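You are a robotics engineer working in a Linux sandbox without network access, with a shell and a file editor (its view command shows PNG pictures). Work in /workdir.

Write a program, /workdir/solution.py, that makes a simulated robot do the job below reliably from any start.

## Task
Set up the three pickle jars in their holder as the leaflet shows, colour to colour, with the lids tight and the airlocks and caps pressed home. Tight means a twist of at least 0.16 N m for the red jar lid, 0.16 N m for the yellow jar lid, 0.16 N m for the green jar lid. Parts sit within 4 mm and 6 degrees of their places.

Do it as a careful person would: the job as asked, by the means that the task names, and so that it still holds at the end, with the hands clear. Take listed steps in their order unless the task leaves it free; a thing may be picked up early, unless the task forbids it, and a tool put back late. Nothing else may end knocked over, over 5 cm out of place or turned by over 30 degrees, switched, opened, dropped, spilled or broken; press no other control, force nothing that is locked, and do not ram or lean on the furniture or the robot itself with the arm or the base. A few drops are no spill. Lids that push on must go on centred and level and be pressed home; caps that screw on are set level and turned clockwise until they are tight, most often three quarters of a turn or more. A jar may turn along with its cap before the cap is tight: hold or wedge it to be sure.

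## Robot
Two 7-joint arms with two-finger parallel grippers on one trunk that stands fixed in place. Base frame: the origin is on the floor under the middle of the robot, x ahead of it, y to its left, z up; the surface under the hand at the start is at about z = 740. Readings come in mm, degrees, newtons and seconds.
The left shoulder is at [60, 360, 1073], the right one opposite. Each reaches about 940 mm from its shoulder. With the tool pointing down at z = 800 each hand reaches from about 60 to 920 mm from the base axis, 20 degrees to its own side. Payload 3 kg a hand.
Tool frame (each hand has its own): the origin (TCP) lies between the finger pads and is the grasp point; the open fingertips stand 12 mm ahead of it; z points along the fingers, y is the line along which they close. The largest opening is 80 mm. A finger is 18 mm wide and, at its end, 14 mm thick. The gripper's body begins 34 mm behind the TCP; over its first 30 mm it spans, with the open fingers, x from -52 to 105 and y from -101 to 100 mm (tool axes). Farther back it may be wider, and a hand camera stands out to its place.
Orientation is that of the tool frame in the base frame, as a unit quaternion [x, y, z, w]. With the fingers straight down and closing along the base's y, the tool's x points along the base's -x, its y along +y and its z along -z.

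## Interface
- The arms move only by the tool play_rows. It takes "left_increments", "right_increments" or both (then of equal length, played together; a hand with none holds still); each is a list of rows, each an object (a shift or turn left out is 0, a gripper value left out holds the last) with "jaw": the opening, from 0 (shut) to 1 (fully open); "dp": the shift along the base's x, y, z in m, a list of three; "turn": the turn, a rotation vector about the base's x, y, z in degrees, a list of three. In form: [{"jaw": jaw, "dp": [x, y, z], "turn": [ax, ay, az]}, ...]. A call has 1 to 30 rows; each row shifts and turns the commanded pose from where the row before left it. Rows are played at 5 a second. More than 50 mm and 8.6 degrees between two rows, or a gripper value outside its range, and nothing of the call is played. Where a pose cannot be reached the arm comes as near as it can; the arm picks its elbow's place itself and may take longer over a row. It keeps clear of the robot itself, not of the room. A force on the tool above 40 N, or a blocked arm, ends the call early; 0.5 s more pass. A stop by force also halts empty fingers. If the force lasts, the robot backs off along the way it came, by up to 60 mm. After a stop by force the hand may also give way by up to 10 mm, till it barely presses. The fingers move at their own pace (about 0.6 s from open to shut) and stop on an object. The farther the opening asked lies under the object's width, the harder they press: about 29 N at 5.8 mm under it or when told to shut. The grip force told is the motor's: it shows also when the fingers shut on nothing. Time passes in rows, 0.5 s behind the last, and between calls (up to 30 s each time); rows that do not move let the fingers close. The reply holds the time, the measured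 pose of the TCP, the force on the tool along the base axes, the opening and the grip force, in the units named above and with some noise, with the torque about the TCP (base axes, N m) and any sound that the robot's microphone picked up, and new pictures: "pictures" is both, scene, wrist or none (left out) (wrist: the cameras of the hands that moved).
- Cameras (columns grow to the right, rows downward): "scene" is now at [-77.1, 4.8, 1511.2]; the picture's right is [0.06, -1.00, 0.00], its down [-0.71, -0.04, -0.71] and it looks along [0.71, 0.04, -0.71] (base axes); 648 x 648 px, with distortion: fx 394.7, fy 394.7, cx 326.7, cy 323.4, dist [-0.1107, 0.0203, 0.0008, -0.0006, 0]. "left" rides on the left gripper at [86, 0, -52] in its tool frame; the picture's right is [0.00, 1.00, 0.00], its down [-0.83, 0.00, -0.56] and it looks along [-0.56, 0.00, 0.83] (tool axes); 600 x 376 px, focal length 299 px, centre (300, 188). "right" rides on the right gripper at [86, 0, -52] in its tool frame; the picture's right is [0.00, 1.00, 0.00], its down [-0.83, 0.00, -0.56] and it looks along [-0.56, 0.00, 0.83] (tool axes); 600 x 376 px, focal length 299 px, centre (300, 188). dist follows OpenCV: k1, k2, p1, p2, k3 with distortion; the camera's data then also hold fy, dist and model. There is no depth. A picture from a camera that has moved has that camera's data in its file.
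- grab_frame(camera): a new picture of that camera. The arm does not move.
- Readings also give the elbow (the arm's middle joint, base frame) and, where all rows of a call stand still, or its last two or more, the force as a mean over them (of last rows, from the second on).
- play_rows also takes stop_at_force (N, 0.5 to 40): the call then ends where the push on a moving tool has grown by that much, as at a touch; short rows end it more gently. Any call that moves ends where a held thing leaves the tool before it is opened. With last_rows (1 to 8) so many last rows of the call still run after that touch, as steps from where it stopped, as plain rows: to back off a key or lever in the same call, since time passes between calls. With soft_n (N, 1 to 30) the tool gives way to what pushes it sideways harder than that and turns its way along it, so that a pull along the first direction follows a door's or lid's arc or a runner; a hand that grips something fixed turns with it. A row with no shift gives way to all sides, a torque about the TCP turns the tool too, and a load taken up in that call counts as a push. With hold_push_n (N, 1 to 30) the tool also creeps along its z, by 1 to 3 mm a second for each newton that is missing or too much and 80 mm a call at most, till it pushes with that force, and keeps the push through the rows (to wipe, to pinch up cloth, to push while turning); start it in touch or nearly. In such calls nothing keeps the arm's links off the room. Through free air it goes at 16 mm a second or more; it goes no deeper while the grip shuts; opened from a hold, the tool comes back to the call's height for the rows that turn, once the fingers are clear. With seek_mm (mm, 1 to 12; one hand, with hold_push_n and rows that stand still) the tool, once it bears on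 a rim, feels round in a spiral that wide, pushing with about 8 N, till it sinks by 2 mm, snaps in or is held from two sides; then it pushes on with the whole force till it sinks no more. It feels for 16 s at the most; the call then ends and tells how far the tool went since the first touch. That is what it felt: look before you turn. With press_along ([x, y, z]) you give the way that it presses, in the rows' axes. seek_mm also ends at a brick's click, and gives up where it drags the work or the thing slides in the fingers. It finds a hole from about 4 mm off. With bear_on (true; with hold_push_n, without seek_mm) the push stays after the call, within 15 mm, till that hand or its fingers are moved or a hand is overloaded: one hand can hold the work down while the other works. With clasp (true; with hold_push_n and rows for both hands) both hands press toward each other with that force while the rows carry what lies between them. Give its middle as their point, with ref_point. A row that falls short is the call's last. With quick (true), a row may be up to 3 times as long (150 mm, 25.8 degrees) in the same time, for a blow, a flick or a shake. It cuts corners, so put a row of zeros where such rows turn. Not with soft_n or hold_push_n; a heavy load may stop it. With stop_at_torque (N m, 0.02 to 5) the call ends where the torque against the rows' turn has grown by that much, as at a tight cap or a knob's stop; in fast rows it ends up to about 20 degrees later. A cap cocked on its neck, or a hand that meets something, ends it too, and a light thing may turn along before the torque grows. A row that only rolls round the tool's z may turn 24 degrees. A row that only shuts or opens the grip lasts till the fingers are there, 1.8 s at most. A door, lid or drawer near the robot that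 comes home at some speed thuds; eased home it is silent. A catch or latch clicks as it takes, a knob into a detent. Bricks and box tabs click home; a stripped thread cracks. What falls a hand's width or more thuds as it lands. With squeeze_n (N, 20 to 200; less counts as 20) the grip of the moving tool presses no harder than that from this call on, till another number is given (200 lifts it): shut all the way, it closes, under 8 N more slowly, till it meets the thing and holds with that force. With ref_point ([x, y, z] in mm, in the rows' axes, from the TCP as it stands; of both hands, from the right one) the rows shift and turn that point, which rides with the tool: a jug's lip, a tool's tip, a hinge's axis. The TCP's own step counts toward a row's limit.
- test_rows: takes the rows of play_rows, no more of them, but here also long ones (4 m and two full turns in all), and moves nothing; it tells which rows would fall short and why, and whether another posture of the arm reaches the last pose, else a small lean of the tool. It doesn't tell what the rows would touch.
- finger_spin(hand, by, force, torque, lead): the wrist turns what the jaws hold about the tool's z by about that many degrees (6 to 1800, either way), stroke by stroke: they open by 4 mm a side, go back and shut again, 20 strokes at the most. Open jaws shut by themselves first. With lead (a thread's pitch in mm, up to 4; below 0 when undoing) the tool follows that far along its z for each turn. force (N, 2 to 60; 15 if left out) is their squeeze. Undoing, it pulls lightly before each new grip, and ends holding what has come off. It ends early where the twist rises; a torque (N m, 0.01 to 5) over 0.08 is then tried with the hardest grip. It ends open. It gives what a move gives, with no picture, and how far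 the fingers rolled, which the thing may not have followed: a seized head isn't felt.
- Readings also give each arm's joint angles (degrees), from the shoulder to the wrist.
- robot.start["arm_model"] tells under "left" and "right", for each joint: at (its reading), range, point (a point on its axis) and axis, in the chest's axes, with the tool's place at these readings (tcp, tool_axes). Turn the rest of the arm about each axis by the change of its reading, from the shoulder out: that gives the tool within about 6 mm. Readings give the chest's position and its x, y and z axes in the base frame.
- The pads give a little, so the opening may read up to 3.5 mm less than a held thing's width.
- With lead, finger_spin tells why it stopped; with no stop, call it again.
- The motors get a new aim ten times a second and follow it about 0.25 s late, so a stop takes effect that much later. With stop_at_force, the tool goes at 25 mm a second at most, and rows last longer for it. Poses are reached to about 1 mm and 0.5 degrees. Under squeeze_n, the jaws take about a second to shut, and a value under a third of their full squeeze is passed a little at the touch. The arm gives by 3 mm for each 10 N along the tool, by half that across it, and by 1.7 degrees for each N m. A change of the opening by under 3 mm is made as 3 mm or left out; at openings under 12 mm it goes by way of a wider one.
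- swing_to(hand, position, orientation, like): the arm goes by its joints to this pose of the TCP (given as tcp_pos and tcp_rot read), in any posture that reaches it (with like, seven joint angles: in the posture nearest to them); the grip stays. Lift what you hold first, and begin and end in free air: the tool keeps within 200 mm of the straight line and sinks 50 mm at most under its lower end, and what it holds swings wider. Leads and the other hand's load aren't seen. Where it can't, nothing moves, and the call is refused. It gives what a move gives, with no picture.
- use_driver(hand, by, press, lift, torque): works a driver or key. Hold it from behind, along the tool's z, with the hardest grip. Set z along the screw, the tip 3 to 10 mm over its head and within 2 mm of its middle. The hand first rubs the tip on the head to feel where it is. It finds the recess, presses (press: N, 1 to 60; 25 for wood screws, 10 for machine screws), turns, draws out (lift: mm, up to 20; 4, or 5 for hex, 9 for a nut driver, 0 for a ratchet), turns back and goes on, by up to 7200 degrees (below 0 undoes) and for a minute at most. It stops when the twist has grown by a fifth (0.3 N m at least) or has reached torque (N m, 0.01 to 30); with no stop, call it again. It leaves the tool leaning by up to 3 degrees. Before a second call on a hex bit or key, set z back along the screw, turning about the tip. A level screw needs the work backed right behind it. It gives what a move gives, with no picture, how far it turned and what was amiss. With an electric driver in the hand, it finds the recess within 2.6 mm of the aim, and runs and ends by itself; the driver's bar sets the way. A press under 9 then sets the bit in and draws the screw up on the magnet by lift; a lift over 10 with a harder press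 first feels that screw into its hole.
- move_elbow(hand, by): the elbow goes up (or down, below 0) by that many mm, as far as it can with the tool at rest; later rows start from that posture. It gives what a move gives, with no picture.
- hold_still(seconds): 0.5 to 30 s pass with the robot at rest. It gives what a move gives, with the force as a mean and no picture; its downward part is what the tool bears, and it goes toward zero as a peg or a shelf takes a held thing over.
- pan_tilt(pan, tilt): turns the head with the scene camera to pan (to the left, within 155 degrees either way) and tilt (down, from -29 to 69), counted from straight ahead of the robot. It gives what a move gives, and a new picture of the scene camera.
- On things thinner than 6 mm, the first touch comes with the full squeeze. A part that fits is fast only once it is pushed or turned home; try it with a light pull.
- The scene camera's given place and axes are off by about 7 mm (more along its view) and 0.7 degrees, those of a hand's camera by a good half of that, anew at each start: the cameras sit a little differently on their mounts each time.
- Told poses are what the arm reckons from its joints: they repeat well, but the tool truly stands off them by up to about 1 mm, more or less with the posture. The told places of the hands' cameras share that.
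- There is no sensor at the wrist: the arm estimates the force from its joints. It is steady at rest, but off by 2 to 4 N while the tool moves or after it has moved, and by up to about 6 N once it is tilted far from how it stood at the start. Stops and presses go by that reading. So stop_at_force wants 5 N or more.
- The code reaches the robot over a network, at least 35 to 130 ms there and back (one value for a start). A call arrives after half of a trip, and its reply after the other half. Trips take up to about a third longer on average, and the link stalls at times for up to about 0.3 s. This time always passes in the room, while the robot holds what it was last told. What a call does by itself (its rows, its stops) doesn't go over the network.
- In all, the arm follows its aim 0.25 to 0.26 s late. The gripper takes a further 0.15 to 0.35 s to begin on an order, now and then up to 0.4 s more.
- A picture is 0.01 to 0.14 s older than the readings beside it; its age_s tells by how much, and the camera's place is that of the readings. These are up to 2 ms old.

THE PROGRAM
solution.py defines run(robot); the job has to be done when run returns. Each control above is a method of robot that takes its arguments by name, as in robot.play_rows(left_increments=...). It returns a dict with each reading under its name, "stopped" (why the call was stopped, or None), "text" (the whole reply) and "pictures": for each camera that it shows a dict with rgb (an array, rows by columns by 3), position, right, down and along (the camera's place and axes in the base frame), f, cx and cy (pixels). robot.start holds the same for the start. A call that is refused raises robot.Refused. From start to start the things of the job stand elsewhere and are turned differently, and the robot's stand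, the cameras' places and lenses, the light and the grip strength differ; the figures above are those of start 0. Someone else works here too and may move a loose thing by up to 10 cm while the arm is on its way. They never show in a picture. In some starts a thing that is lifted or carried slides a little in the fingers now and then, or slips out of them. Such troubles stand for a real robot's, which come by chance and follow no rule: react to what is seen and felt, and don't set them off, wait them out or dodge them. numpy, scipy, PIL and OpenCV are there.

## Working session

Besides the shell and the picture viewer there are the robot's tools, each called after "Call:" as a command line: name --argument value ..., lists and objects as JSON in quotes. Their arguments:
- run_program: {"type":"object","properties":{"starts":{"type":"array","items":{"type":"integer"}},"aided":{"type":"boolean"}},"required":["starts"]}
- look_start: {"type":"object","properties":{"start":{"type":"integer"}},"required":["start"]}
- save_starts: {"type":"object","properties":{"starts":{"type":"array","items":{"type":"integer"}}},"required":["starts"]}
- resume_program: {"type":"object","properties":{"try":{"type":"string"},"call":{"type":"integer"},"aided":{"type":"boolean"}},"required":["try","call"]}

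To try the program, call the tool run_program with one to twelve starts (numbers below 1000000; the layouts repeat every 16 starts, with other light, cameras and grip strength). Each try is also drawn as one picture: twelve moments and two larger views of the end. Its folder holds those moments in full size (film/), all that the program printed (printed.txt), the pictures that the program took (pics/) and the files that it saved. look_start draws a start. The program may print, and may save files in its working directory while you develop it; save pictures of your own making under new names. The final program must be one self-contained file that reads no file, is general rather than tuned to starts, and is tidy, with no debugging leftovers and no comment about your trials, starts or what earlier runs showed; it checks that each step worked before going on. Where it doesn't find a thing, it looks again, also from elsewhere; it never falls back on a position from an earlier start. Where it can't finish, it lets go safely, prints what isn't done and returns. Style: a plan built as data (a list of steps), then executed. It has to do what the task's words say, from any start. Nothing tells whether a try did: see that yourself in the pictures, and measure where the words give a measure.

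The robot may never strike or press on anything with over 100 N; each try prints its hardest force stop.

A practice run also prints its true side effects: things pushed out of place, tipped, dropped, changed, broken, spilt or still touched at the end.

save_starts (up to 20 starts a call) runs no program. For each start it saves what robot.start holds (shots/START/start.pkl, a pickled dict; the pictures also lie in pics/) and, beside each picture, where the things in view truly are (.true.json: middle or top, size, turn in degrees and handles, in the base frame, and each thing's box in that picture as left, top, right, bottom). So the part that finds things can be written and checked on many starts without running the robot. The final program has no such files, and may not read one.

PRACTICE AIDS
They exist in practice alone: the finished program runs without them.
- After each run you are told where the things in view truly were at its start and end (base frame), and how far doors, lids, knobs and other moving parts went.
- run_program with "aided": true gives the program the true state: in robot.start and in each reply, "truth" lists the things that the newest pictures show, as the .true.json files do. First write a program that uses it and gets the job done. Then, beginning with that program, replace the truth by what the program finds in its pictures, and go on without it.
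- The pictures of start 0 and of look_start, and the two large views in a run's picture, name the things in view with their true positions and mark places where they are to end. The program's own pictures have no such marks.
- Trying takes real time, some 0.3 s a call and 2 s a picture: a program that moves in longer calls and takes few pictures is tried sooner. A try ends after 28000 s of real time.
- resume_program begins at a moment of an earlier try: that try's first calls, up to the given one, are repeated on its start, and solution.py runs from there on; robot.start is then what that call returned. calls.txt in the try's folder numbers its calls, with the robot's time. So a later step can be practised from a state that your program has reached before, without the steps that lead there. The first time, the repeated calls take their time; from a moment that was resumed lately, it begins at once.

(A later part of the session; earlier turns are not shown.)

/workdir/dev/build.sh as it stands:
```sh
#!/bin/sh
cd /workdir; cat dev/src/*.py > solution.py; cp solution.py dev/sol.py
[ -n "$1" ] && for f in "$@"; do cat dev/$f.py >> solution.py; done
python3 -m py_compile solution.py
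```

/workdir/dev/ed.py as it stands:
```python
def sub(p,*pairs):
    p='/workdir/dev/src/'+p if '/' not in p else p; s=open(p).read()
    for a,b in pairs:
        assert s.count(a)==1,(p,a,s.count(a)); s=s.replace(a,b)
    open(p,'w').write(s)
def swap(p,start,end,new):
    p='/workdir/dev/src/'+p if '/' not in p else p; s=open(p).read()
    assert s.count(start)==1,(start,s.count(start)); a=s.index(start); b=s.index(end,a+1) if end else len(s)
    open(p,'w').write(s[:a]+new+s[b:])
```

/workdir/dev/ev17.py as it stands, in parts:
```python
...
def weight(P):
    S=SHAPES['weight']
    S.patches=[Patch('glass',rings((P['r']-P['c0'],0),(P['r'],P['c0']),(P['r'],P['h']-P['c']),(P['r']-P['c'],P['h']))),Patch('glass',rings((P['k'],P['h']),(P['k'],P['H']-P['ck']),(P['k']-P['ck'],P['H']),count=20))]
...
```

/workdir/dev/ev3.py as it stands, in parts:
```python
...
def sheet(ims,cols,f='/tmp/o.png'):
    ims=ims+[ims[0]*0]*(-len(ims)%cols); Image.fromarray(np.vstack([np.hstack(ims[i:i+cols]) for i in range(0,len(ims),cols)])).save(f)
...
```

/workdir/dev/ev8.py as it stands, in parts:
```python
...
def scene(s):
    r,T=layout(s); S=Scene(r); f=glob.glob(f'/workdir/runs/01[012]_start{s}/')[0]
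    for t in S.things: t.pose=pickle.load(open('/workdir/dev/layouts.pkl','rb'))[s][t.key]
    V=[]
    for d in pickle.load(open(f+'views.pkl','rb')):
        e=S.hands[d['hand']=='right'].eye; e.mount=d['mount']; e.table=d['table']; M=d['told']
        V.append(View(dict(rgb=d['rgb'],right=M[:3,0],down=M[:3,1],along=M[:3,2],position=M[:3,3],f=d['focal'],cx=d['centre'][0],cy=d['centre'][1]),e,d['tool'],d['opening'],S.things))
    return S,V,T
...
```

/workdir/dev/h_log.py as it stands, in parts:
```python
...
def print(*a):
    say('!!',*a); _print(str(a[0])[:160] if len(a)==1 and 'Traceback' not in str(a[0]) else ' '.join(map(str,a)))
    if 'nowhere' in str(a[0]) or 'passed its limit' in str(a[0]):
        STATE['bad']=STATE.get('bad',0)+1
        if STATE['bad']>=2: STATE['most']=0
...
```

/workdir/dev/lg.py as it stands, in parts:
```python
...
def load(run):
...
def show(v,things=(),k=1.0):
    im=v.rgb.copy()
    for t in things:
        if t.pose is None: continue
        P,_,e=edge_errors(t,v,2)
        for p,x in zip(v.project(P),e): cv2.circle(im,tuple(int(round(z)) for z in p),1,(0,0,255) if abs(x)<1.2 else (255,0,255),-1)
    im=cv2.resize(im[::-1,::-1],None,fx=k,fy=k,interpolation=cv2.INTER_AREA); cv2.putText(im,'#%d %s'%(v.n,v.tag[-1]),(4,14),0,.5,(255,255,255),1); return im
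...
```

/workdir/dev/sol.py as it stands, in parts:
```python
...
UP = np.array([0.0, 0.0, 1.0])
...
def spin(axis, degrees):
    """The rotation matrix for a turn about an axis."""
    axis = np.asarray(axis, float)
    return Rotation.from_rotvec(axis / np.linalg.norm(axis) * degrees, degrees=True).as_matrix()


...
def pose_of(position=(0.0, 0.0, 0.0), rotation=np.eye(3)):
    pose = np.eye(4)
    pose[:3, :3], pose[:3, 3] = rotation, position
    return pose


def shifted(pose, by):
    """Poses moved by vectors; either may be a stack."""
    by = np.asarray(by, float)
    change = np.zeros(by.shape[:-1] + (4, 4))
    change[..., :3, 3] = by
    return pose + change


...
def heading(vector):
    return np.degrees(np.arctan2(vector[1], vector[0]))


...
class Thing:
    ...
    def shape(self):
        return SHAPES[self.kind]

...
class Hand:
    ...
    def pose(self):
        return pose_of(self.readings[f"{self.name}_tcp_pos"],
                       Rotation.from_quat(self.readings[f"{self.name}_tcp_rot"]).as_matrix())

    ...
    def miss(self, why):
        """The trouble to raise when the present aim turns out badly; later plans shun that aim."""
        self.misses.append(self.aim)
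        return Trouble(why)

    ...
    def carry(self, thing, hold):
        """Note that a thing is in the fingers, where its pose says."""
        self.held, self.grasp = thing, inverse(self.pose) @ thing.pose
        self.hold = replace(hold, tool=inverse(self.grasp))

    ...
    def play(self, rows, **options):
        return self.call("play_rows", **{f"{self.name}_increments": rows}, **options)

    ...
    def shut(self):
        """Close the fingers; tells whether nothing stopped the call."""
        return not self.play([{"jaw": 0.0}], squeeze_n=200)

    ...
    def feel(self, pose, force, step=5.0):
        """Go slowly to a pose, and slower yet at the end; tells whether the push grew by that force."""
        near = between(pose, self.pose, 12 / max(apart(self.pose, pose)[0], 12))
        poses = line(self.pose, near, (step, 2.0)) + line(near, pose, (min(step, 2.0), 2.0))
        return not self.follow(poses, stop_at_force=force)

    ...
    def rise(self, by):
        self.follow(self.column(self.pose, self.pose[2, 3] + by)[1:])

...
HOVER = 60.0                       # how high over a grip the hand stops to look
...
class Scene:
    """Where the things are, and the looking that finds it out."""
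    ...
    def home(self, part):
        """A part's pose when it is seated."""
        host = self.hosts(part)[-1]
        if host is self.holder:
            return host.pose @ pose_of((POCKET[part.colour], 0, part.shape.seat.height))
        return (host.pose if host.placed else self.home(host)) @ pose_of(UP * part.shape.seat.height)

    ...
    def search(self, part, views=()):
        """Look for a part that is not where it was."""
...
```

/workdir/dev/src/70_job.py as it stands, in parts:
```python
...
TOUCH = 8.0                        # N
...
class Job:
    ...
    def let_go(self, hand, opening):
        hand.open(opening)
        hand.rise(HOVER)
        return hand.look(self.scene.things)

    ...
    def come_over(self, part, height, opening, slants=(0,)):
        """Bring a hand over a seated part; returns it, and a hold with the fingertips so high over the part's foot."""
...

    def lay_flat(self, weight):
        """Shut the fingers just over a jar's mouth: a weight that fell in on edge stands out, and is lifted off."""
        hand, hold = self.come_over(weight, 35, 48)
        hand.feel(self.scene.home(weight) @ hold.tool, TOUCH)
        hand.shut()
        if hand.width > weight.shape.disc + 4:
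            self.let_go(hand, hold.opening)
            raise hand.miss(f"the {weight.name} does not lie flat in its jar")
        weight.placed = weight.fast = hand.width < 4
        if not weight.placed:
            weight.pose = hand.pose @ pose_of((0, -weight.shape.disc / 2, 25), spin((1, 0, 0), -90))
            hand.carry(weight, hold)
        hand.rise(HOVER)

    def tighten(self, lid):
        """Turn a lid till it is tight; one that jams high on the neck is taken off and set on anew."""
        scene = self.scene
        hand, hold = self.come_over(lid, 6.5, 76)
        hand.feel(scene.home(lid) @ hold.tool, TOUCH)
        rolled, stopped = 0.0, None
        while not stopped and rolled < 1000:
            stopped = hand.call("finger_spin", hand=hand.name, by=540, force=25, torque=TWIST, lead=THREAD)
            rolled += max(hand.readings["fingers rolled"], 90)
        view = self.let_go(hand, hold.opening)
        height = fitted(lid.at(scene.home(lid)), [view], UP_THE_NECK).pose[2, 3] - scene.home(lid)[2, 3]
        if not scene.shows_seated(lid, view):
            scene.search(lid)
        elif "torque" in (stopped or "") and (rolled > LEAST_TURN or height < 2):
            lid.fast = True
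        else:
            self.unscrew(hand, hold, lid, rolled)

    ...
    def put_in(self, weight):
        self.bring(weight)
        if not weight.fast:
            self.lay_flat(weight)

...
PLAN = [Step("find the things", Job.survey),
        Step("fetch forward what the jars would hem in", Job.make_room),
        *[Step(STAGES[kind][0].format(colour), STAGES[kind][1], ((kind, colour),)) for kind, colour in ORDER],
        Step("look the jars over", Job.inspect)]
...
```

```bash
cd /workdir; cut -c1-170 runs/032_start154/trace.txt | head -40; echo ...; grep -n "press the yellow airlock" -A200 runs/032_start154/trace.txt | grep -v "grasp\|holder\|lined\|recheck\|elbow" | cut -c1-140 | head -90
```

```text
   0.0 #238 STEP find the things
   0.0 #238 STEP stand the yellow jar in its pocket
   0.0 #238 STEP stand the red jar in its pocket
   0.0 #238 STEP stand the green jar in its pocket
   0.0 #238 STEP put a weight into the yellow jar
   0.0 #238 STEP put a weight into the red jar
   0.0 #238 STEP put a weight into the green jar
 354.0 #243    holder holder ag 0.81/283 err (-0.7,-1.5,-0.0) lean 0.0/0
 356.8 #244     feel 8.0 free (0.6,0.0,0.6) z 880.6
 358.4 #245     shut 0.0 29.4
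 359.4 #246 STEP screw the yellow lid on tight
 359.4 #246   take yellow lid (735.0,61.4,749.5) left slant 15 skew 0 cost 4.8 
 376.0 #255    recheck True yellow lid ag 1.00/183 err (-0.4,-0.1,-0.5) lean 0.0/0
 380.2 #257     feel 8.0 free (0.1,-0.5,0.3) z 755.7
 381.9 #258     shut 57.9 36.6
 387.9 #264    grasp yellow lid ag 1.00/168 err (-0.2,-0.7,-0.3) lean 0.8/0 change (0.2,-0.4,-0.1) (-0.2,1.2,-0.0)
 387.9 #264    holder holder ag 0.94/306 err (-1.1,-1.1,-0.0) lean 0.0/0
 387.9 #264    lined yellow jar ag 0.00/0 err (-1.2,-0.1,-0.0) lean 0.0/0 off (-0.0,1.6) z 870.6
 391.2 #266     feel 8.0 touch (1.0,0.6,8.2) z 875.8
 393.2 #269    shows True yellow lid ag 1.00/183 err (-0.3,-0.5,0.4) lean 0.0/0
 393.2 #269    seated yellow lid ag 0.12/181 err (-1.2,-1.1,-5.5) lean 0.0/0 fast False
 396.2 #273    holder holder ag 0.87/261 err (-1.4,-1.3,-0.0) lean 0.0/0
 399.0 #274     feel 8.0 free (-0.2,0.3,-1.1) z 872.4
 429.3 #275     finger_spin ['fingers rolled: 412.0', 'strokes: 4', 'stopped: the twist at the wrist rose to the torque asked for'] [621.5, -10.5, 867.4]
 430.3 #277    shows True yellow lid ag 0.99/185 err (-1.4,-0.2,-1.1) lean 0.0/0
 430.3 #277 STEP screw the red lid on tight
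 430.3 #277   take red lid (518.3,-442.2,749.5) right slant 0 skew 0 cost 0.7 
 439.4 #281     elbow left [-54.9, 243.1, 1356.1]
 449.2 #287    recheck True red lid ag 0.97/184 err (0.6,-0.9,-0.5) lean 0.0/0
 453.4 #289     feel 8.0 free (-0.1,-0.1,-0.1) z 753.4
 455.1 #290     shut 58.2 36.9
 464.3 #296    grasp red lid ag 0.94/159 err (0.2,-0.5,0.7) lean 0.5/0 change (0.5,-0.5,-1.1) (-0.0,0.5,0.0)
 464.3 #296    holder holder ag 0.77/142 err (0.4,-0.7,-0.0) lean 0.0/0
 464.3 #296    lined red jar ag 0.84/186 err (-0.2,-0.6,-0.0) lean 0.0/0 off (2.6,0.9) z 867.3
 467.5 #298     feel 8.0 touch (0.7,0.1,9.0) z 873.3
 469.5 #301    shows True red lid ag 0.99/184 err (0.8,-0.8,-0.5) lean 0.0/0
 469.5 #301    seated red lid ag 0.12/182 err (-0.2,-0.6,-5.5) lean 0.0/0 fast False
 471.9 #305    holder holder ag 0.81/129 err (0.3,-0.7,-0.0) lean 0.0/0
 474.6 #306     feel 8.0 free (-0.4,-0.3,0.0) z 873.5
 515.5 #307     finger_spin ['fingers rolled: 438.0', 'strokes: 5', 'stopped: the twist at the wrist rose to the torque asked for'] [623.5, 84.4, 869.3]
...
166:1372.2 #547 STEP press the yellow airlock into its lid
167-1372.2 #547   take yellow airlock (504.9,-131.3,756.0) right slant 100 skew 0 cost 17.2 to (395.0,-220.0,756.0) lean 90
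169-1407.2 #554     feel 8.0 free (0.4,-0.1,-0.2) z 761.6
170-1409.1 #555     shut 30.6 36.6
172-1417.1 #562     feel 8.0 touch (-0.3,0.4,6.3) z 761.8
174-1419.2 #565   take yellow airlock (439.3,-219.2,756.0) right slant 60 skew 0 cost 10.3 
176-1450.5 #572     feel 8.0 free (-0.6,-0.3,1.2) z 757.2
177-1452.2 #573     shut 31.5 37.5
181-1468.3 #582     feel 8.0 touch (-0.3,0.2,3.3) z 927.8
182-1469.8 #583     feel 6.0 touch (0.2,0.1,28.0) z 927.8
183-1472.0 #586    seated yellow airlock ag 0.00/107 err (-0.8,-0.4,-1.0) lean 0.0/0 fast False
185-1481.8 #593     feel 8.0 touch (0.2,0.7,4.0) z 966.0
186-1486.6 #594     ['heard: snap']
187-1486.6 #594     feel 29.0 touch (1.0,-0.5,26.9) z 964.9
188-1487.6 #595 STEP press the red airlock into its lid
189-1487.6 #595   take red airlock (733.5,-155.1,756.0) right slant 90 skew 0 cost 20.7 to (440.0,105.0,756.0) lean 90
191-1514.5 #602     feel 8.0 free (0.1,-0.9,0.6) z 759.6
192-1516.2 #603     shut 30.6 37.3
194-1530.8 #611     feel 8.0 touch (0.1,-0.2,6.1) z 760.1
196-1532.8 #614   take red airlock (440.5,59.3,756.0) left slant 60 skew 0 cost 10.1 
199-1568.6 #626     feel 8.0 free (0.6,-0.0,0.5) z 756.5
200-1570.3 #627     shut 31.5 37.5
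206-1584.8 #637     feel 8.0 free (0.9,-0.3,3.0) z 928.0
207-1586.2 #638     feel 6.0 touch (0.2,0.4,28.0) z 928.0
208-1588.2 #641    seated red airlock ag 0.00/105 err (-2.2,-1.4,-1.0) lean 0.0/0 fast False
210-1597.5 #647     feel 8.0 touch (-0.1,0.1,3.9) z 965.9
211-1601.8 #648     ['heard: snap']
212-1601.8 #648     feel 29.0 touch (0.3,-0.5,26.9) z 964.8
213-1602.7 #649 STEP press the green airlock into its lid
214-1602.7 #649   take green airlock (504.2,-60.4,756.0) right slant 82 skew -40 cost 16.0 to (500.0,-385.0,756.0) lean 90
216-1643.2 #660     feel 8.0 free (0.1,-0.1,-0.2) z 755.8
217-1644.6 #661     shut 33.0 37.0
219-1655.7 #669     feel 8.0 touch (0.1,-0.3,5.6) z 755.4
221-1657.9 #672    SEARCH green airlock
222-1694.9 #698    review lost ['green airlock']
223-1694.9 #698    examine True (514.1,-351.3,756.0) green airlock ag 0.88/144 err (0.6,-1.1,-0.0) lean 90.0/90
224-1694.9 #698    found green airlock (513.6,-351.1,756.0) lean 90 
225-1694.9 #698   take green airlock (513.6,-351.1,756.0) right slant 65 skew 0 cost 11.2 
227-1719.1 #706     feel 8.0 free (-0.0,-0.1,-0.4) z 758.3
228-1721.2 #707     shut 30.9 36.9
234-1733.2 #717     feel 8.0 touch (0.2,-0.2,16.6) z 932.0
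235-1738.2 #718     play_rows ['the right tool went since the first touch: [-0.8, 0.9, -10.5]', 'stopped in row 2 (right hand): it sank and 
236-1739.6 #719     feel 6.0 touch (0.0,0.0,28.0) z 921.5
237-1741.7 #722    seated green airlock ag 0.20/142 err (-0.2,-1.1,-2.0) lean 0.0/0 fast False
239-1751.6 #729     feel 8.0 touch (-0.1,0.1,5.5) z 967.5
240-1756.0 #730     ['heard: snap']
241-1756.0 #730     feel 29.0 touch (0.7,0.8,27.2) z 966.7
242-1757.0 #731 STEP press the yellow cap onto its airlock
243-1757.0 #731   take yellow cap (658.3,-350.8,746.5) right slant 0 skew 0 cost 0.3 
245-1773.4 #738     feel 8.0 free (0.2,0.1,0.2) z 753.7
246-1775.1 #739     shut 36.9 36.6
250-1786.7 #747     feel 8.0 touch (0.9,0.6,4.6) z 958.6
251-1788.3 #748     feel 6.0 touch (0.0,0.1,28.0) z 958.6
252-1790.4 #751    shows True yellow cap ag 1.00/119 err (-0.2,-0.7,0.1) lean 0.0/0
253-1790.4 #751    seated yellow cap ag 0.51/118 err (-0.2,-1.2,-1.2) lean 0.0/0 fast False
255-1798.0 #757     feel 8.0 free (0.6,0.4,4.4) z 969.7
256-1802.5 #758     ['heard: snap']
257-1802.5 #758     feel 29.0 touch (1.3,0.4,27.3) z 969.0
258-1803.5 #759 STEP press the red cap onto its airlock
259-1803.5 #759   take red cap (575.5,-262.0,746.5) right slant 0 skew 0 cost 0.2 
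261-1816.2 #766     feel 8.0 free (0.3,0.1,-0.2) z 753.3
262-1818.0 #767     shut 37.2 36.8
266-1829.8 #775     feel 8.0 touch (0.8,0.4,4.9) z 958.6
267-1831.5 #776     feel 6.0 touch (-0.4,0.0,28.0) z 958.6
268-1833.6 #779    shows True red cap ag 1.00/119 err (0.4,-0.3,-0.1) lean 0.0/0
269-1833.6 #779    seated red cap ag 0.44/119 err (-0.1,-0.2,-1.2) lean 0.0/0 fast False
271-1840.8 #785     feel 8.0 free (0.9,0.4,4.7) z 970.0
272-1845.6 #786     ['heard: snap']
273-1845.6 #786     feel 29.0 touch (0.7,0.1,26.7) z 968.7
274-1846.6 #787 STEP press the green cap onto its airlock
275-1846.6 #787   take green cap (915.1,-394.9,746.5) right slant 30 skew 0 cost 1.9 
277-1861.3 #794     feel 8.0 free (-0.3,-0.8,0.1) z 756.5
278-1862.5 #795     shut 36.6 36.8
282-1874.7 #803     feel 8.0 touch (-0.4,0.4,6.3) z 962.9
283-1876.4 #804     feel 6.0 touch (-0.1,-0.1,28.1) z 963.0
284-1878.5 #807    shows True green cap ag 1.00/120 err (0.5,-0.1,-0.4) lean 0.0/0
285-1878.5 #807    seated green cap ag 0.18/120 err (0.8,-0.6,-3.2) lean 0.0/0 fast False
287-1886.5 #813     feel 8.0 touch (1.6,0.2,6.4) z 971.7
288-1891.0 #814     ['heard: snap']
289-1891.0 #814     feel 29.0 touch (-0.3,0.2,26.8) z 970.5
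290-1892.0 #815 STEP look the jars over
291-1905.5 #830    shows True red cap ag 1.00/34 err (0.1,-0.2,0.7) lean 0.0/0
292-1905.5 #830    shows True yellow cap ag 1.00/56 err (0.2,-0.5,0.6) lean 0.0/0
293-1905.5 #830    shows True green cap ag 0.91/89 err (0.7,-0.6,-0.5) lean 0.0/0
294-1905.5 #830 STEP let go
295-1905.5 #830 STEP withdraw
296-1905.5 #830 STEP withdraw
298-1913.6 #835 !! All three jars are set up.
299-1913.6 #835 !! cpu 140 views 96 calls 835 t 1913.6
```

```bash
cd /workdir/dev; cat > /tmp/e.py <<'E'
import sys; sys.path.insert(0,'/workdir/dev')
from ed import *
swap('70_job.py','    def lay_flat(','    def tighten','''    def settle(self, weight):
        """Press lightly on a weight that fell into its jar; on edge or aslant, it stands too high."""
        hand, hold = self.come_over(weight, weight.shape.height, 0)
        tool = self.scene.home(weight) @ hold.tool
        if hand.feel(shifted(tool, -UP * 9), TOUCH, 3) and hand.pose[2, 3] > tool[2, 3] + 3:
            hand.play([{}] * 2, hold_push_n=TOUCH, seek_mm=6)
        weight.fast = abs(hand.pose[2, 3] - tool[2, 3]) < 3
        hand.rise(HOVER)
        if not weight.fast:
            self.scene.search(weight)
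            raise hand.miss(f"the {weight.name} does not lie flat in its jar")

''')
sub('70_job.py',('self.lay_flat(weight)','self.settle(weight)'))
E
python3 /tmp/e.py; cd ..; cat > dev/h_x.py <<'E'

_sv=Scene.survey
def _sv2(S):
    _sv(S); w=S.parts['weight','green']; w.pose=S.home(w); w.placed=True; w.fast=False; S.parts['weight','red'].fast=False
Scene.survey=_sv2
PLAN[1:2]=[]
PLAN[7:]=[]
ATTEMPTS=5
E
sh dev/build.sh h_log h_resume h_x; python3 -c "import solution"
```

```text
(no output)
```

Call:
resume_program --try "028_start154" --call 238 --aided true

```text
start 154: the program ran to its end; ended at 544 s after 114 calls; force stops 0; side effects: none; picture: runs/033_start154/film.png
truly, at the start (base frame, mm): oak jar holder middle [622.0, -10.0, 757.0], turned -91.0 degrees; red label jar middle [508.0, 159.0, 799.0], turned -106.0 degrees; glass weight middle [489.0, 333.0, 753.0], turned -119.0 degrees; yellow label jar middle [649.0, 457.0, 799.0], turned -92.0 degrees; glass weight middle [438.0, 38.0, 753.0], turned 136.0 degrees; green label jar middle [635.0, 269.0, 799.0], turned -34.0 degrees; glass weight middle [730.0, 255.0, 753.0], turned 128.0 degrees; red jar lid middle [518.0, -440.0, 750.0], turned 113.0 degrees; red airlock middle [734.0, -154.0, 756.0], turned -40.0 degrees; red airlock cap middle [576.0, -261.0, 746.0], turned 149.0 degrees; yellow jar lid middle [735.0, 62.0, 750.0], turned -165.0 degrees; yellow airlock middle [505.0, -131.0, 756.0], turned -21.0 degrees; yellow airlock cap middle [658.0, -350.0, 746.0], turned 97.0 degrees; green jar lid middle [482.0, -230.0, 750.0], turned 149.0 degrees; green airlock middle [504.0, -59.0, 756.0], turned 105.0 degrees; green airlock cap middle [915.0, -393.0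, 746.0], turned 121.0 degrees
truly, at the end (base frame, mm): oak jar holder middle [622.0, -10.0, 757.0], turned -91.0 degrees; red label jar middle [624.0, 85.0, 808.0], turned -91.0 degrees; glass weight middle [623.0, -104.0, 854.0], turned -53.0 degrees; yellow label jar middle [622.0, -11.0, 808.0], turned -91.0 degrees; glass weight middle [622.0, -11.0, 846.0], turned 120.0 degrees; green label jar middle [620.0, -106.0, 808.0], turned -91.0 degrees; glass weight middle [624.0, 85.0, 846.0], turned 112.0 degrees; red jar lid middle [518.0, -440.0, 750.0], turned 113.0 degrees; red airlock middle [734.0, -154.0, 756.0], turned -40.0 degrees; red airlock cap middle [576.0, -261.0, 746.0], turned 149.0 degrees; yellow jar lid middle [735.0, 62.0, 750.0], turned -165.0 degrees; yellow airlock middle [505.0, -131.0, 756.0], turned -21.0 degrees; yellow airlock cap middle [658.0, -350.0, 746.0], turned 97.0 degrees; green jar lid middle [482.0, -230.0, 750.0], turned 149.0 degrees; green airlock middle [504.0, -59.0, 756.0], turned 105.0 degrees; green airlock cap middle [915.0, -393.0, 746.0], turned 121.0 degrees
put a weight into the green jar: the green weight does not lie flat in its jar
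put a weight into the green jar: the green weight does not lie flat in its jar
put a weight into the green jar: the green weight does not lie flat in its jar
put a weight into the green jar: the green weight does not lie flat in its jar
put a weight into the green jar: the green weight does not lie flat in its jar
Not done: put a weight into the green jar
cpu 5 views 19 calls 352 t 544.1
```

```bash
cd /workdir; cut -c1-220 runs/033_start154/trace.txt | tail -50
```

```text
   0.0 #238 STEP put a weight into the yellow jar
   0.0 #238 STEP put a weight into the red jar
 354.4 #243    holder holder ag 0.82/291 err (-0.8,-0.9,-0.0) lean 0.0/0
 358.1 #244     feel 8.0 touch (-0.4,-0.4,9.0) z 872.0
 359.0 #245 STEP put a weight into the green jar
 363.3 #249    holder holder ag 0.81/280 err (-0.4,-1.7,-0.0) lean 0.0/0
 365.7 #250     feel 8.0 touch (0.9,0.0,24.6) z 887.6
 382.9 #251     play_rows ['the right tool went since the first touch: [-3.6, 3.2, 0.1]'] [616.9, -103.5, 887.7]
 383.9 #252    SEARCH green weight
 388.2 #257    shows True green weight ag 0.28/120 err (-6.2,-2.7,3.7) lean 0.0/90
 388.2 #257    found green weight (619.1,-106.6,846.5) lean 0 placed
 388.2 #257 !! put a weight into the green jar: the green weight does not lie flat in its jar
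 388.2 #257 STEP put a weight into the green jar
 392.5 #262    holder holder ag 0.83/282 err (-0.5,-1.7,-0.0) lean 0.0/0
 394.8 #263     feel 8.0 touch (0.5,-0.5,23.9) z 886.9
 412.0 #264     play_rows ['the right tool went since the first touch: [5.2, 0.8, 0.8]'] [624.8, -106.4, 887.5]
 413.0 #265    SEARCH green weight
 417.2 #270    shows True green weight ag 0.24/120 err (-5.9,-2.9,3.5) lean 0.0/90
 417.2 #270    found green weight (619.2,-106.7,846.5) lean 0 placed
 417.2 #270 !! put a weight into the green jar: the green weight does not lie flat in its jar
 417.2 #270 STEP put a weight into the green jar
 421.3 #275    holder holder ag 0.82/282 err (-0.3,-1.5,-0.0) lean 0.0/0
 423.7 #276     feel 8.0 touch (0.4,0.9,23.8) z 886.8
 440.9 #277     play_rows ['the right tool went since the first touch: [4.1, 3.4, 1.2]'] [624.0, -102.1, 887.9]
 441.9 #278    SEARCH green weight
 446.2 #283    shows True green weight ag 0.33/120 err (-3.2,-2.5,3.4) lean 0.0/90
 446.2 #283    found green weight (619.4,-106.4,846.5) lean 0 placed
 446.2 #283 !! put a weight into the green jar: the green weight does not lie flat in its jar
 446.2 #283 STEP put a weight into the green jar
 475.4 #322    review lost []
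 483.3 #327    holder holder ag 0.81/281 err (-0.6,-1.3,-0.0) lean 0.0/0
 485.8 #328     feel 8.0 touch (0.0,0.6,23.7) z 886.7
 503.0 #329     play_rows ['the right tool went since the first touch: [4.9, 2.3, 1.1]'] [624.4, -103.3, 887.9]
 504.0 #330    SEARCH green weight
 507.9 #335    shows True green weight ag 0.29/120 err (-3.8,-1.1,3.7) lean 0.0/90
 507.9 #335    found green weight (619.2,-106.3,846.5) lean 0 placed
 507.9 #335 !! put a weight into the green jar: the green weight does not lie flat in its jar
 507.9 #335 STEP put a weight into the green jar
 512.5 #340    holder holder ag 0.81/280 err (-0.5,-1.6,-0.0) lean 0.0/0
 514.9 #341     feel 8.0 touch (0.7,0.5,23.7) z 886.7
 532.1 #342     play_rows ['the right tool went since the first touch: [2.3, 4.2, 2.2]'] [622.5, -101.9, 889.1]
 533.1 #343    SEARCH green weight
 537.3 #348    shows True green weight ag 0.10/120 err (-3.0,-3.0,-6.1) lean 0.0/90
 537.3 #348    found green weight (619.0,-106.5,846.5) lean 0 placed
 537.3 #348 !! put a weight into the green jar: the green weight does not lie flat in its jar
 537.3 #348 STEP let go
 537.3 #348 STEP withdraw
 537.3 #348 STEP withdraw
 544.1 #352 !! Not done: put a weight into the green jar
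 544.1 #352 !! cpu 5 views 19 calls 352 t 544.1
```

```bash
cd /workdir/dev; cat > /tmp/e.py <<'E'
import sys; sys.path.insert(0,'/workdir/dev')
from ed import *
swap('70_job.py','    def settle(','    def tighten','''    def lies_flat(self, weight):
        """Feel for the knob of a weight in its jar; on edge or aslant, it stands higher."""
        hand, hold = self.come_over(weight, weight.shape.height, 0)
        tool = self.scene.home(weight) @ hold.tool
        hand.feel(shifted(tool, -UP * 9), TOUCH, 3)
        off = hand.pose[2, 3] - tool[2, 3]
        hand.rise(HOVER)
        return abs(off) < 3

    def fish_out(self, weight):
        """Lift a weight that stands on edge in its jar, by what shows over the rim."""
        hand, hold = self.come_over(weight, 35, 48)
        hand.feel(self.scene.home(weight) @ hold.tool, TOUCH)
        hand.shut()
        if not 4 < hand.width < weight.shape.disc + 4:
            self.let_go(hand, hold.opening)
            self.scene.search(weight)
            raise hand.miss(f"the {weight.name} does not lie flat in its jar")
        weight.pose, weight.placed = hand.pose @ pose_of((0, -weight.shape.disc / 2, 25), spin((1, 0, 0), -90)), False
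        hand.carry(weight, hold)
        hand.rise(HOVER)

''')
sub('70_job.py',('''        if not weight.fast:
            self.settle(weight)''','''        weight.fast = weight.fast or self.lies_flat(weight)
        if not weight.fast:
            self.fish_out(weight)'''))
E
python3 /tmp/e.py; cd ..; sed -i 's/ATTEMPTS=5/ATTEMPTS=9/; s/; S.parts\[.weight.,.red.\].fast=False//' dev/h_x.py; sh dev/build.sh h_log h_resume h_x; python3 -c "import solution"
```

```text
(no output)
```

Call:
resume_program --try "028_start154" --call 238 --aided true

```text
start 154: the program ran to its end; ended at 1261 s after 696 calls; force stops 0; side effects: none; picture: runs/034_start154/film.png
truly, at the start (base frame, mm): oak jar holder middle [622.0, -10.0, 757.0], turned -91.0 degrees; red label jar middle [508.0, 159.0, 799.0], turned -106.0 degrees; glass weight middle [489.0, 333.0, 753.0], turned -119.0 degrees; yellow label jar middle [649.0, 457.0, 799.0], turned -92.0 degrees; glass weight middle [438.0, 38.0, 753.0], turned 136.0 degrees; green label jar middle [635.0, 269.0, 799.0], turned -34.0 degrees; glass weight middle [730.0, 255.0, 753.0], turned 128.0 degrees; red jar lid middle [518.0, -440.0, 750.0], turned 113.0 degrees; red airlock middle [734.0, -154.0, 756.0], turned -40.0 degrees; red airlock cap middle [576.0, -261.0, 746.0], turned 149.0 degrees; yellow jar lid middle [735.0, 62.0, 750.0], turned -165.0 degrees; yellow airlock middle [505.0, -131.0, 756.0], turned -21.0 degrees; yellow airlock cap middle [658.0, -350.0, 746.0], turned 97.0 degrees; green jar lid middle [482.0, -230.0, 750.0], turned 149.0 degrees; green airlock middle [504.0, -59.0, 756.0], turned 105.0 degrees; green airlock cap middle [915.0, -393.0, 746.0], turned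 121.0 degrees
truly, at the end (base frame, mm): oak jar holder middle [622.0, -10.0, 757.0], turned -91.0 degrees; red label jar middle [624.0, 85.0, 808.0], turned -91.0 degrees; glass weight middle [627.0, -105.0, 854.0], turned -92.0 degrees; yellow label jar middle [622.0, -11.0, 808.0], turned -91.0 degrees; glass weight middle [622.0, -11.0, 846.0], turned 120.0 degrees; green label jar middle [619.0, -105.0, 808.0], turned -91.0 degrees; glass weight middle [624.0, 84.0, 846.0], turned 112.0 degrees; red jar lid middle [518.0, -440.0, 750.0], turned 113.0 degrees; red airlock middle [734.0, -154.0, 756.0], turned -40.0 degrees; red airlock cap middle [576.0, -261.0, 746.0], turned 149.0 degrees; yellow jar lid middle [735.0, 62.0, 750.0], turned -165.0 degrees; yellow airlock middle [505.0, -131.0, 756.0], turned -21.0 degrees; yellow airlock cap middle [658.0, -350.0, 746.0], turned 97.0 degrees; green jar lid middle [482.0, -230.0, 750.0], turned 149.0 degrees; green airlock middle [504.0, -59.0, 756.0], turned 105.0 degrees; green airlock cap middle [915.0, -393.0, 746.0], turned 121.0 degrees
put a weight into the green jar: the green weight does not lie flat in its jar
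put a weight into the green jar: the green weight does not lie flat in its jar
put a weight into the green jar: the green weight does not lie flat in its jar
put a weight into the green jar: the green weight does not lie flat in its jar
put a weight into the green jar: the green weight does not lie flat in its jar
put a weight into the green jar: the green weight does not lie flat in its jar
put a weight into the green jar: the green weight is nowhere to be seen
put a weight into the green jar: the green weight is nowhere to be seen
^^^^^^^^^^^^^^^^^^
  File "solution.py", line 1757, in look_round
    views += self.picture_from(hand, pose)
             ~~~~~~~~~~~~~~~~~^^^^^^^^^^^^
  File "
cpu 178 views 136 calls 934 t 1260.4
```

```bash
cd /workdir; cut -c1-180 runs/034_start154/trace.txt | tail -60
```

```text
 608.0 #485    review lost ['green weight']
 608.0 #485    examine False (1004.1,-150.6,810.0) 
 635.8 #509     elbow left [-94.0, 324.1, 1359.1]
 657.4 #524    review lost ['green weight']
 657.4 #524    examine False (1002.3,-402.6,776.0) 
 677.1 #539    review lost ['green weight']
 677.1 #539    examine False (1006.2,-319.0,774.0) 
 694.6 #555     elbow right [-57.0, -368.0, 1378.1]
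 733.8 #576    review lost ['green weight']
 733.8 #576    examine False (873.4,286.3,898.0) 
 778.5 #601     elbow right [19.1, -414.9, 1392.0]
 813.7 #622     elbow left [-42.0, 324.0, 1381.0]
 841.3 #639     elbow left [-96.1, 327.1, 1358.1]
 855.6 #656 !! put a weight into the green jar: the green weight is nowhere to be seen
 855.6 #656 STEP put a weight into the green jar
 880.1 #659     elbow right [-99.9, -342.9, 1357.0]
 909.5 #696    review lost ['green weight']
 909.5 #696    SEARCH green weight
 915.0 #700    shows False green weight ag 0.09/120 err (-7.4,-1.4,-3.3) lean 0.0/90
 917.8 #704    shows False green weight ag 0.07/98 err (-8.5,-0.6,-5.7) lean 0.0/90
 920.9 #708    shows False green weight ag 0.08/97 err (-7.7,-1.5,-7.5) lean 0.0/90
 924.1 #712    shows False green weight ag 0.08/120 err (-8.0,-0.7,-4.0) lean 0.0/90
 962.2 #736    review lost ['green weight']
 962.2 #736    examine False (1006.6,-442.7,774.0) 
 981.8 #751    review lost ['green weight']
 981.8 #751    examine False (1006.5,-302.2,768.0) 
1008.1 #774     elbow left [-102.0, 346.9, 1356.0]
1033.6 #789    review lost ['green weight']
1033.6 #789    examine False (995.1,-402.0,772.0) 
1046.7 #803    review lost ['green weight']
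1046.7 #803    examine False (1007.3,-154.5,836.0) 
1055.8 #807     elbow right [-124.9, -269.0, 1326.0]
1065.5 #819     elbow right [-57.1, -367.9, 1377.9]
1097.3 #835    review lost ['green weight']
1097.3 #835    examine False (1007.7,-390.8,776.0) 
1126.9 #854    review lost ['green weight']
1126.9 #854    examine False (871.2,284.7,898.0) 
1222.0 #910     elbow left [-25.0, 338.9, 1388.0]
1245.1 #916     elbow left [-88.1, 311.9, 1360.0]
1260.4 #934 !! put a weight into the green jar: the green weight is nowhere to be seen
1260.4 #934 STEP put a weight into the green jar
1260.4 #934    SEARCH green weight
1260.4 #934 !! ^^^^^^^^^^^^^^^^^^
  File "solution.py", line 1757, in look_round
    views += self.picture_from(hand, pose)
             ~~~~~~~~~~~~~~~~~^^^^^^^^^^^^
  File "solution.py", line 1714, in picture_from
    hand.travel(pose, self.room())
    ~~~~~~~~~~~^^^^^^^^^^^^^^^^^^^
  File "solution.py", line 1261, in travel
    and self.reaches(level + [goal])):
        ~~~~~~~~~~~~^^^^^^^^^^^^^^^^
  File "solution.py", line 1217, in reaches
    reply = self.robot.test_rows(**{f"{self.name}_increments": rows_through(self.pose, poses)})
  File "solution.py", line 2386, in f
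    if STATE['n']>STATE.get('most',1300): raise Enough()
                                          ^^^^^^^^^^^^^^
<run_path>.Enough

1260.4 #934 !! cpu 178 views 136 calls 934 t 1260.4
```

```bash
cd /workdir; cut -c1-150 runs/034_start154/trace.txt | grep -v "STEP\|SEARCH\|found" | head -52; cd dev; python3 - <<'E'
from lg import *
V=[v for v in load('034_start154') if v.tag[-1] in('come_over','let_go')]
print([(v.n,v.tag[-1],round(heading(v.tool[:3,1]))) for v in V])
sheet([show(v) for v in V if v.tag[-1]=='let_go'][:6],3)
E
```

```text
 354.3 #243    holder holder ag 0.82/282 err (-0.5,-1.5,-0.0) lean 0.0/0
 356.7 #244     feel 8.0 touch (0.7,0.5,24.5) z 887.5
 361.4 #250    holder holder ag 0.84/283 err (-0.5,-1.7,-0.0) lean 0.0/0
 364.2 #251     feel 8.0 free (-0.0,-0.8,0.6) z 880.6
 365.8 #252     shut 0.0 25.1
 372.3 #260    shows True green weight ag 0.12/120 err (-6.6,-2.5,-6.1) lean 0.0/90
 372.3 #260 !! put a weight into the green jar: the green weight does not lie flat in its jar
 376.7 #265    holder holder ag 0.78/282 err (-0.6,-1.6,-0.0) lean 0.0/0
 379.2 #266     feel 8.0 touch (0.2,0.2,24.0) z 887.0
 383.9 #272    holder holder ag 0.82/284 err (-0.8,-1.4,-0.0) lean 0.0/0
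 386.6 #273     feel 8.0 free (-0.3,0.4,0.4) z 880.4
 388.2 #274     shut 0.0 28.8
 395.0 #282    shows True green weight ag 0.09/120 err (-7.5,0.0,0.8) lean 0.0/90
 395.0 #282 !! put a weight into the green jar: the green weight does not lie flat in its jar
 399.2 #287    holder holder ag 0.78/281 err (-0.5,-1.7,-0.0) lean 0.0/0
 401.9 #288     feel 8.0 touch (0.3,0.1,23.9) z 886.9
 406.8 #294    holder holder ag 0.81/283 err (-0.5,-1.5,-0.0) lean 0.0/0
 409.6 #295     feel 8.0 free (0.1,-0.5,0.4) z 880.4
 411.2 #296     shut 0.0 29.4
 418.1 #304    shows True green weight ag 0.17/120 err (-7.6,-0.8,4.1) lean 0.0/90
 418.1 #304 !! put a weight into the green jar: the green weight does not lie flat in its jar
 454.2 #345    review lost []
 461.9 #350    holder holder ag 0.82/284 err (-0.7,-1.4,-0.0) lean 0.0/0
 464.1 #351     feel 8.0 touch (0.1,0.4,24.1) z 887.1
 468.5 #357    holder holder ag 0.83/286 err (-0.6,-1.7,-0.0) lean 0.0/0
 471.3 #358     feel 8.0 free (0.3,0.3,-0.5) z 879.5
 472.9 #359     shut 0.0 28.7
 479.3 #367    shows True green weight ag 0.20/120 err (-7.1,-0.7,3.6) lean 0.0/90
 479.3 #367 !! put a weight into the green jar: the green weight does not lie flat in its jar
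 483.6 #372    holder holder ag 0.81/282 err (-0.7,-1.4,-0.0) lean 0.0/0
 486.0 #373     feel 8.0 touch (0.8,0.2,23.9) z 886.9
 490.4 #379    holder holder ag 0.79/282 err (-0.8,-1.4,-0.0) lean 0.0/0
 493.1 #380     feel 8.0 free (0.6,-0.0,-0.6) z 879.4
 494.7 #381     shut 0.0 27.2
 501.5 #389    shows True green weight ag 0.09/120 err (-7.9,-0.1,-1.6) lean 0.0/90
 501.5 #389 !! put a weight into the green jar: the green weight does not lie flat in its jar
 506.1 #394    holder holder ag 0.82/282 err (-0.6,-1.4,-0.0) lean 0.0/0
 508.4 #395     feel 8.0 touch (0.5,0.2,24.0) z 887.0
 512.9 #401    holder holder ag 0.81/283 err (-0.6,-1.4,-0.0) lean 0.0/0
 515.7 #402     feel 8.0 free (1.0,0.2,0.6) z 880.6
 517.1 #403     shut 0.0 27.8
 524.0 #411    shows True green weight ag 0.20/120 err (-7.3,-1.7,4.3) lean 0.0/90
 524.0 #411 !! put a weight into the green jar: the green weight does not lie flat in its jar
 528.5 #416    holder holder ag 0.82/282 err (-0.6,-1.5,-0.0) lean 0.0/0
 530.9 #417     feel 8.0 touch (0.4,0.2,23.8) z 886.8
 536.0 #423    holder holder ag 0.81/283 err (-0.7,-1.4,-0.0) lean 0.0/0
 538.8 #424     feel 8.0 free (0.2,-0.4,-0.4) z 879.6
 540.6 #425     shut 0.0 28.3
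 547.3 #433    shows False green weight ag 0.07/120 err (-7.4,-1.4,-4.3) lean 0.0/90
 550.5 #438    shows False green weight ag 0.07/99 err (-8.5,-0.5,-4.3) lean 0.0/90
 553.6 #442    shows False green weight ag 0.08/97 err (-7.9,-1.5,-7.1) lean 0.0/90
 556.9 #446    shows False green weight ag 0.06/120 err (-8.4,-0.5,-6.2) lean 0.0/90
[(243, 'come_over', 89), (250, 'come_over', 89), (255, 'let_go', 88), (265, 'come_over', 89), (272, 'come_over', 89), (277, 'let_go', 89), (287, 'come_over', 89), (294, 'come_over', 89), (299, 'let_go', 88), (350, 'come_over', 89), (357, 'come_over', 89), (362, 'let_go', 88), (372, 'come_over', 89), (379, 'come_over', 88), (384, 'let_go', 89), (394, 'come_over', 89), (401, 'come_over', 89), (406, 'let_go', 89), (416, 'come_over', 89), (423, 'come_over', 89), (428, 'let_go', 89)]
```

View /tmp/o.png

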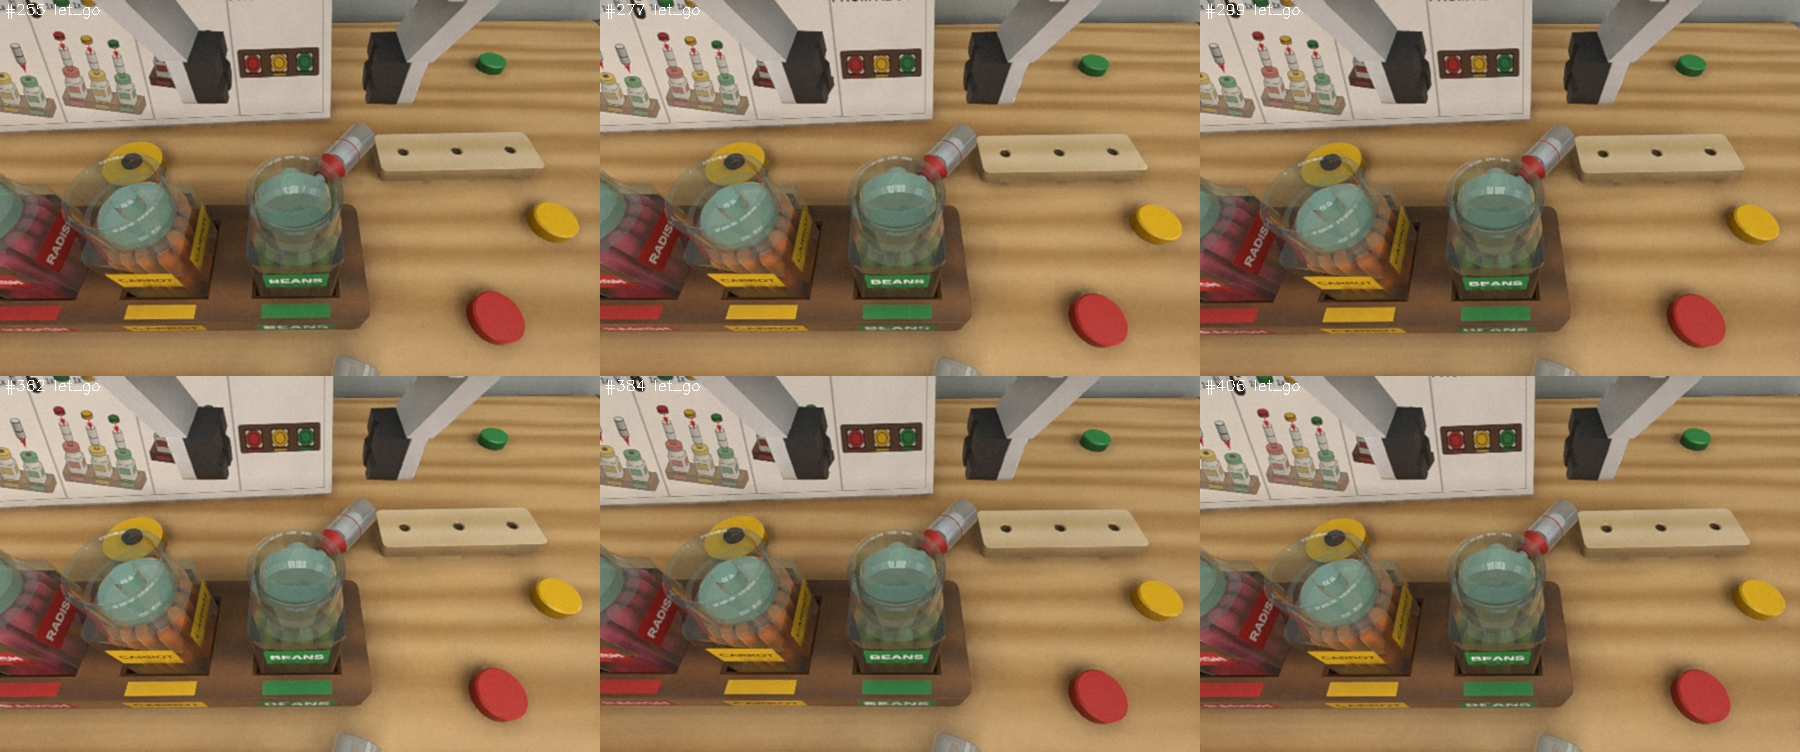

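```bash
cd /workdir/dev; cat > /tmp/e.py <<'E'
import sys; sys.path.insert(0,'/workdir/dev')
from ed import *
sub('70_job.py',('def lies_flat(self, weight):','def sound(self, weight):'),
('''        return abs(off) < 3
''','''        if off > 3:
            self.fish_out(weight)
        elif off < -3:
            self.scene.search(weight)
        else:
            weight.fast = True
'''),
('''            self.scene.search(weight)
            raise hand.miss(f"the {weight.name} does not lie''','''            raise hand.miss(f"the {weight.name} does not lie'''),
('''        weight.fast = weight.fast or self.lies_flat(weight)
        if not weight.fast:
            self.fish_out(weight)''','''        if not weight.fast:
            self.sound(weight)'''))
E
python3 /tmp/e.py; cd ..; sh dev/build.sh h_log h_resume h_x; python3 -c "import solution"
```

```text
(no output)
```

Call:
resume_program --try "028_start154" --call 238 --aided true

```text
start 154: the program ran to its end; ended at 496 s after 104 calls; force stops 0; side effects: none; picture: runs/035_start154/film.png
truly, at the start (base frame, mm): oak jar holder middle [622.0, -10.0, 757.0], turned -91.0 degrees; red label jar middle [508.0, 159.0, 799.0], turned -106.0 degrees; glass weight middle [489.0, 333.0, 753.0], turned -119.0 degrees; yellow label jar middle [649.0, 457.0, 799.0], turned -92.0 degrees; glass weight middle [438.0, 38.0, 753.0], turned 136.0 degrees; green label jar middle [635.0, 269.0, 799.0], turned -34.0 degrees; glass weight middle [730.0, 255.0, 753.0], turned 128.0 degrees; red jar lid middle [518.0, -440.0, 750.0], turned 113.0 degrees; red airlock middle [734.0, -154.0, 756.0], turned -40.0 degrees; red airlock cap middle [576.0, -261.0, 746.0], turned 149.0 degrees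; yellow jar lid middle [735.0, 62.0, 750.0], turned -165.0 degrees; yellow airlock middle [505.0, -131.0, 756.0], turned -21.0 degrees; yellow airlock cap middle [658.0, -350.0, 746.0], turned 97.0 degrees; green jar lid middle [482.0, -230.0, 750.0], turned 149.0 degrees; green airlock middle [504.0, -59.0, 756.0], turned 105.0 degrees; green airlock cap middle [915.0, -393.0, 746.0], turned 121.0 degrees
truly, at the end (base frame, mm): oak jar holder middle [622.0, -10.0, 757.0], turned -91.0 degrees; red label jar middle [624.0, 85.0, 808.0], turned -91.0 degrees; glass weight middle [619.0, -106.0, 846.0], turned -170.0 degrees; yellow label jar middle [622.0, -11.0, 808.0], turned -91.0 degrees; glass weight middle [622.0, -11.0, 846.0], turned 120.0 degrees; green label jar middle [619.0, -105.0, 808.0], turned -91.0 degrees; glass weight middle [624.0, 84.0, 846.0], turned 112.0 degrees; red jar lid middle [518.0, -440.0, 750.0], turned 113.0 degrees; red airlock middle [734.0, -154.0, 756.0], turned -40.0 degrees; red airlock cap middle [576.0, -261.0, 746.0], turned 149.0 degrees; yellow jar lid middle [735.0, 62.0, 750.0], turned -165.0 degrees; yellow airlock middle [505.0, -131.0, 756.0], turned -21.0 degrees; yellow airlock cap middle [658.0, -350.0, 746.0], turned 97.0 degrees; green jar lid middle [482.0, -230.0, 750.0], turned 149.0 degrees; green airlock middle [504.0, -59.0, 756.0], turned 105.0 degrees; green airlock cap middle [915.0, -393.0, 746.0], turned 121.0 degrees
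put a weight into the green jar: the green weight does not lie flat in its jar
All three jars are set up.
cpu 15 views 16 calls 342 t 495.6
```

```bash
cd /workdir; cut -c1-150 runs/035_start154/trace.txt | grep -v "holder\|elbow" | tail -50
```

```text
   0.0 #238 STEP find the things
   0.0 #238 STEP stand the yellow jar in its pocket
   0.0 #238 STEP stand the red jar in its pocket
   0.0 #238 STEP stand the green jar in its pocket
   0.0 #238 STEP put a weight into the yellow jar
   0.0 #238 STEP put a weight into the red jar
   0.0 #238 STEP put a weight into the green jar
 356.6 #244     feel 8.0 touch (0.1,0.2,24.5) z 887.5
 364.0 #251     feel 8.0 free (0.2,-0.1,0.3) z 880.3
 365.8 #252     shut 0.0 28.9
 368.6 #255 !! put a weight into the green jar: the green weight does not lie flat in its jar
 368.6 #255 STEP put a weight into the green jar
 375.3 #261     feel 8.0 touch (-0.2,1.2,23.7) z 886.7
 382.6 #268     feel 8.0 free (0.0,0.4,-0.4) z 879.6
 384.5 #269     shut 10.8 36.8
 385.7 #270 STEP put a weight into the green jar
 392.4 #274    grasp green weight ag 0.87/93 err (0.8,-1.7,-0.4) lean 90.1/89 change (-1.6,-0.1,1.0) (-0.0,0.0,-0.0)
 396.3 #276     feel 8.0 touch (-0.7,-0.1,5.4) z 786.9
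 398.4 #279    recheck True green weight ag 0.84/115 err (0.9,-0.8,0.5) lean 90.0/90
 398.4 #279   take green weight (442.9,37.2,761.5) right slant 75 skew 0 cost 9.2 to (432.2,32.2,757.6) lean 55
 414.6 #285    recheck True green weight ag 0.79/127 err (1.3,-0.0,0.5) lean 90.0/90
 418.7 #287     feel 8.0 free (0.4,-0.5,0.2) z 761.7
 420.0 #288     shut 12.9 37.5
 424.1 #293    grasp green weight ag 0.79/86 err (1.2,0.4,-0.4) lean 55.0/55 change (-0.6,-0.6,1.3) (-0.0,0.0,0.0)
 428.1 #295     feel 8.0 touch (-0.3,0.1,4.1) z 771.6
 430.3 #298    recheck False green weight ag 0.00/142 err (28.0,8.0,12.4) lean 55.0/0
 430.3 #298    SEARCH green weight
 464.5 #318    review lost ['green weight']
 464.5 #318    examine True (411.5,31.3,753.5) green weight ag 0.86/103 err (-0.6,-0.2,0.5) lean 0.0/0
 464.5 #318    found green weight (411.4,31.8,753.5) lean 0 
 464.5 #318   take green weight (411.4,31.8,753.5) left slant 0 skew 0 cost 0.1 
 472.3 #324    recheck True green weight ag 0.97/120 err (0.0,-0.1,0.5) lean 0.0/0
 476.3 #326     feel 8.0 free (-0.3,0.2,0.0) z 766.0
 477.5 #327     shut 12.9 37.0
 484.2 #333    grasp green weight ag 0.58/78 err (0.5,0.2,-0.5) lean 0.2/0 change (0.1,-0.0,0.2) (0.0,0.0,-0.0)
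 484.2 #333    lined green jar ag 1.00/93 err (-0.6,-1.2,0.0) lean 0.0/0 off (-0.0,0.6) z 859.2
 487.4 #335     feel 8.0 free (0.4,-0.4,-0.7) z 879.5
 489.6 #338    shows True green weight ag 0.30/119 err (-0.6,-1.0,11.7) lean 0.0/0
 489.6 #338    seated green weight ag 0.07/114 err (-0.6,-0.2,0.5) lean 0.0/0 fast True
 489.6 #338 STEP let go
 489.6 #338 STEP withdraw
 495.6 #342 STEP withdraw
 495.6 #342 !! All three jars are set up.
 495.6 #342 !! cpu 15 views 16 calls 342 t 495.6
```

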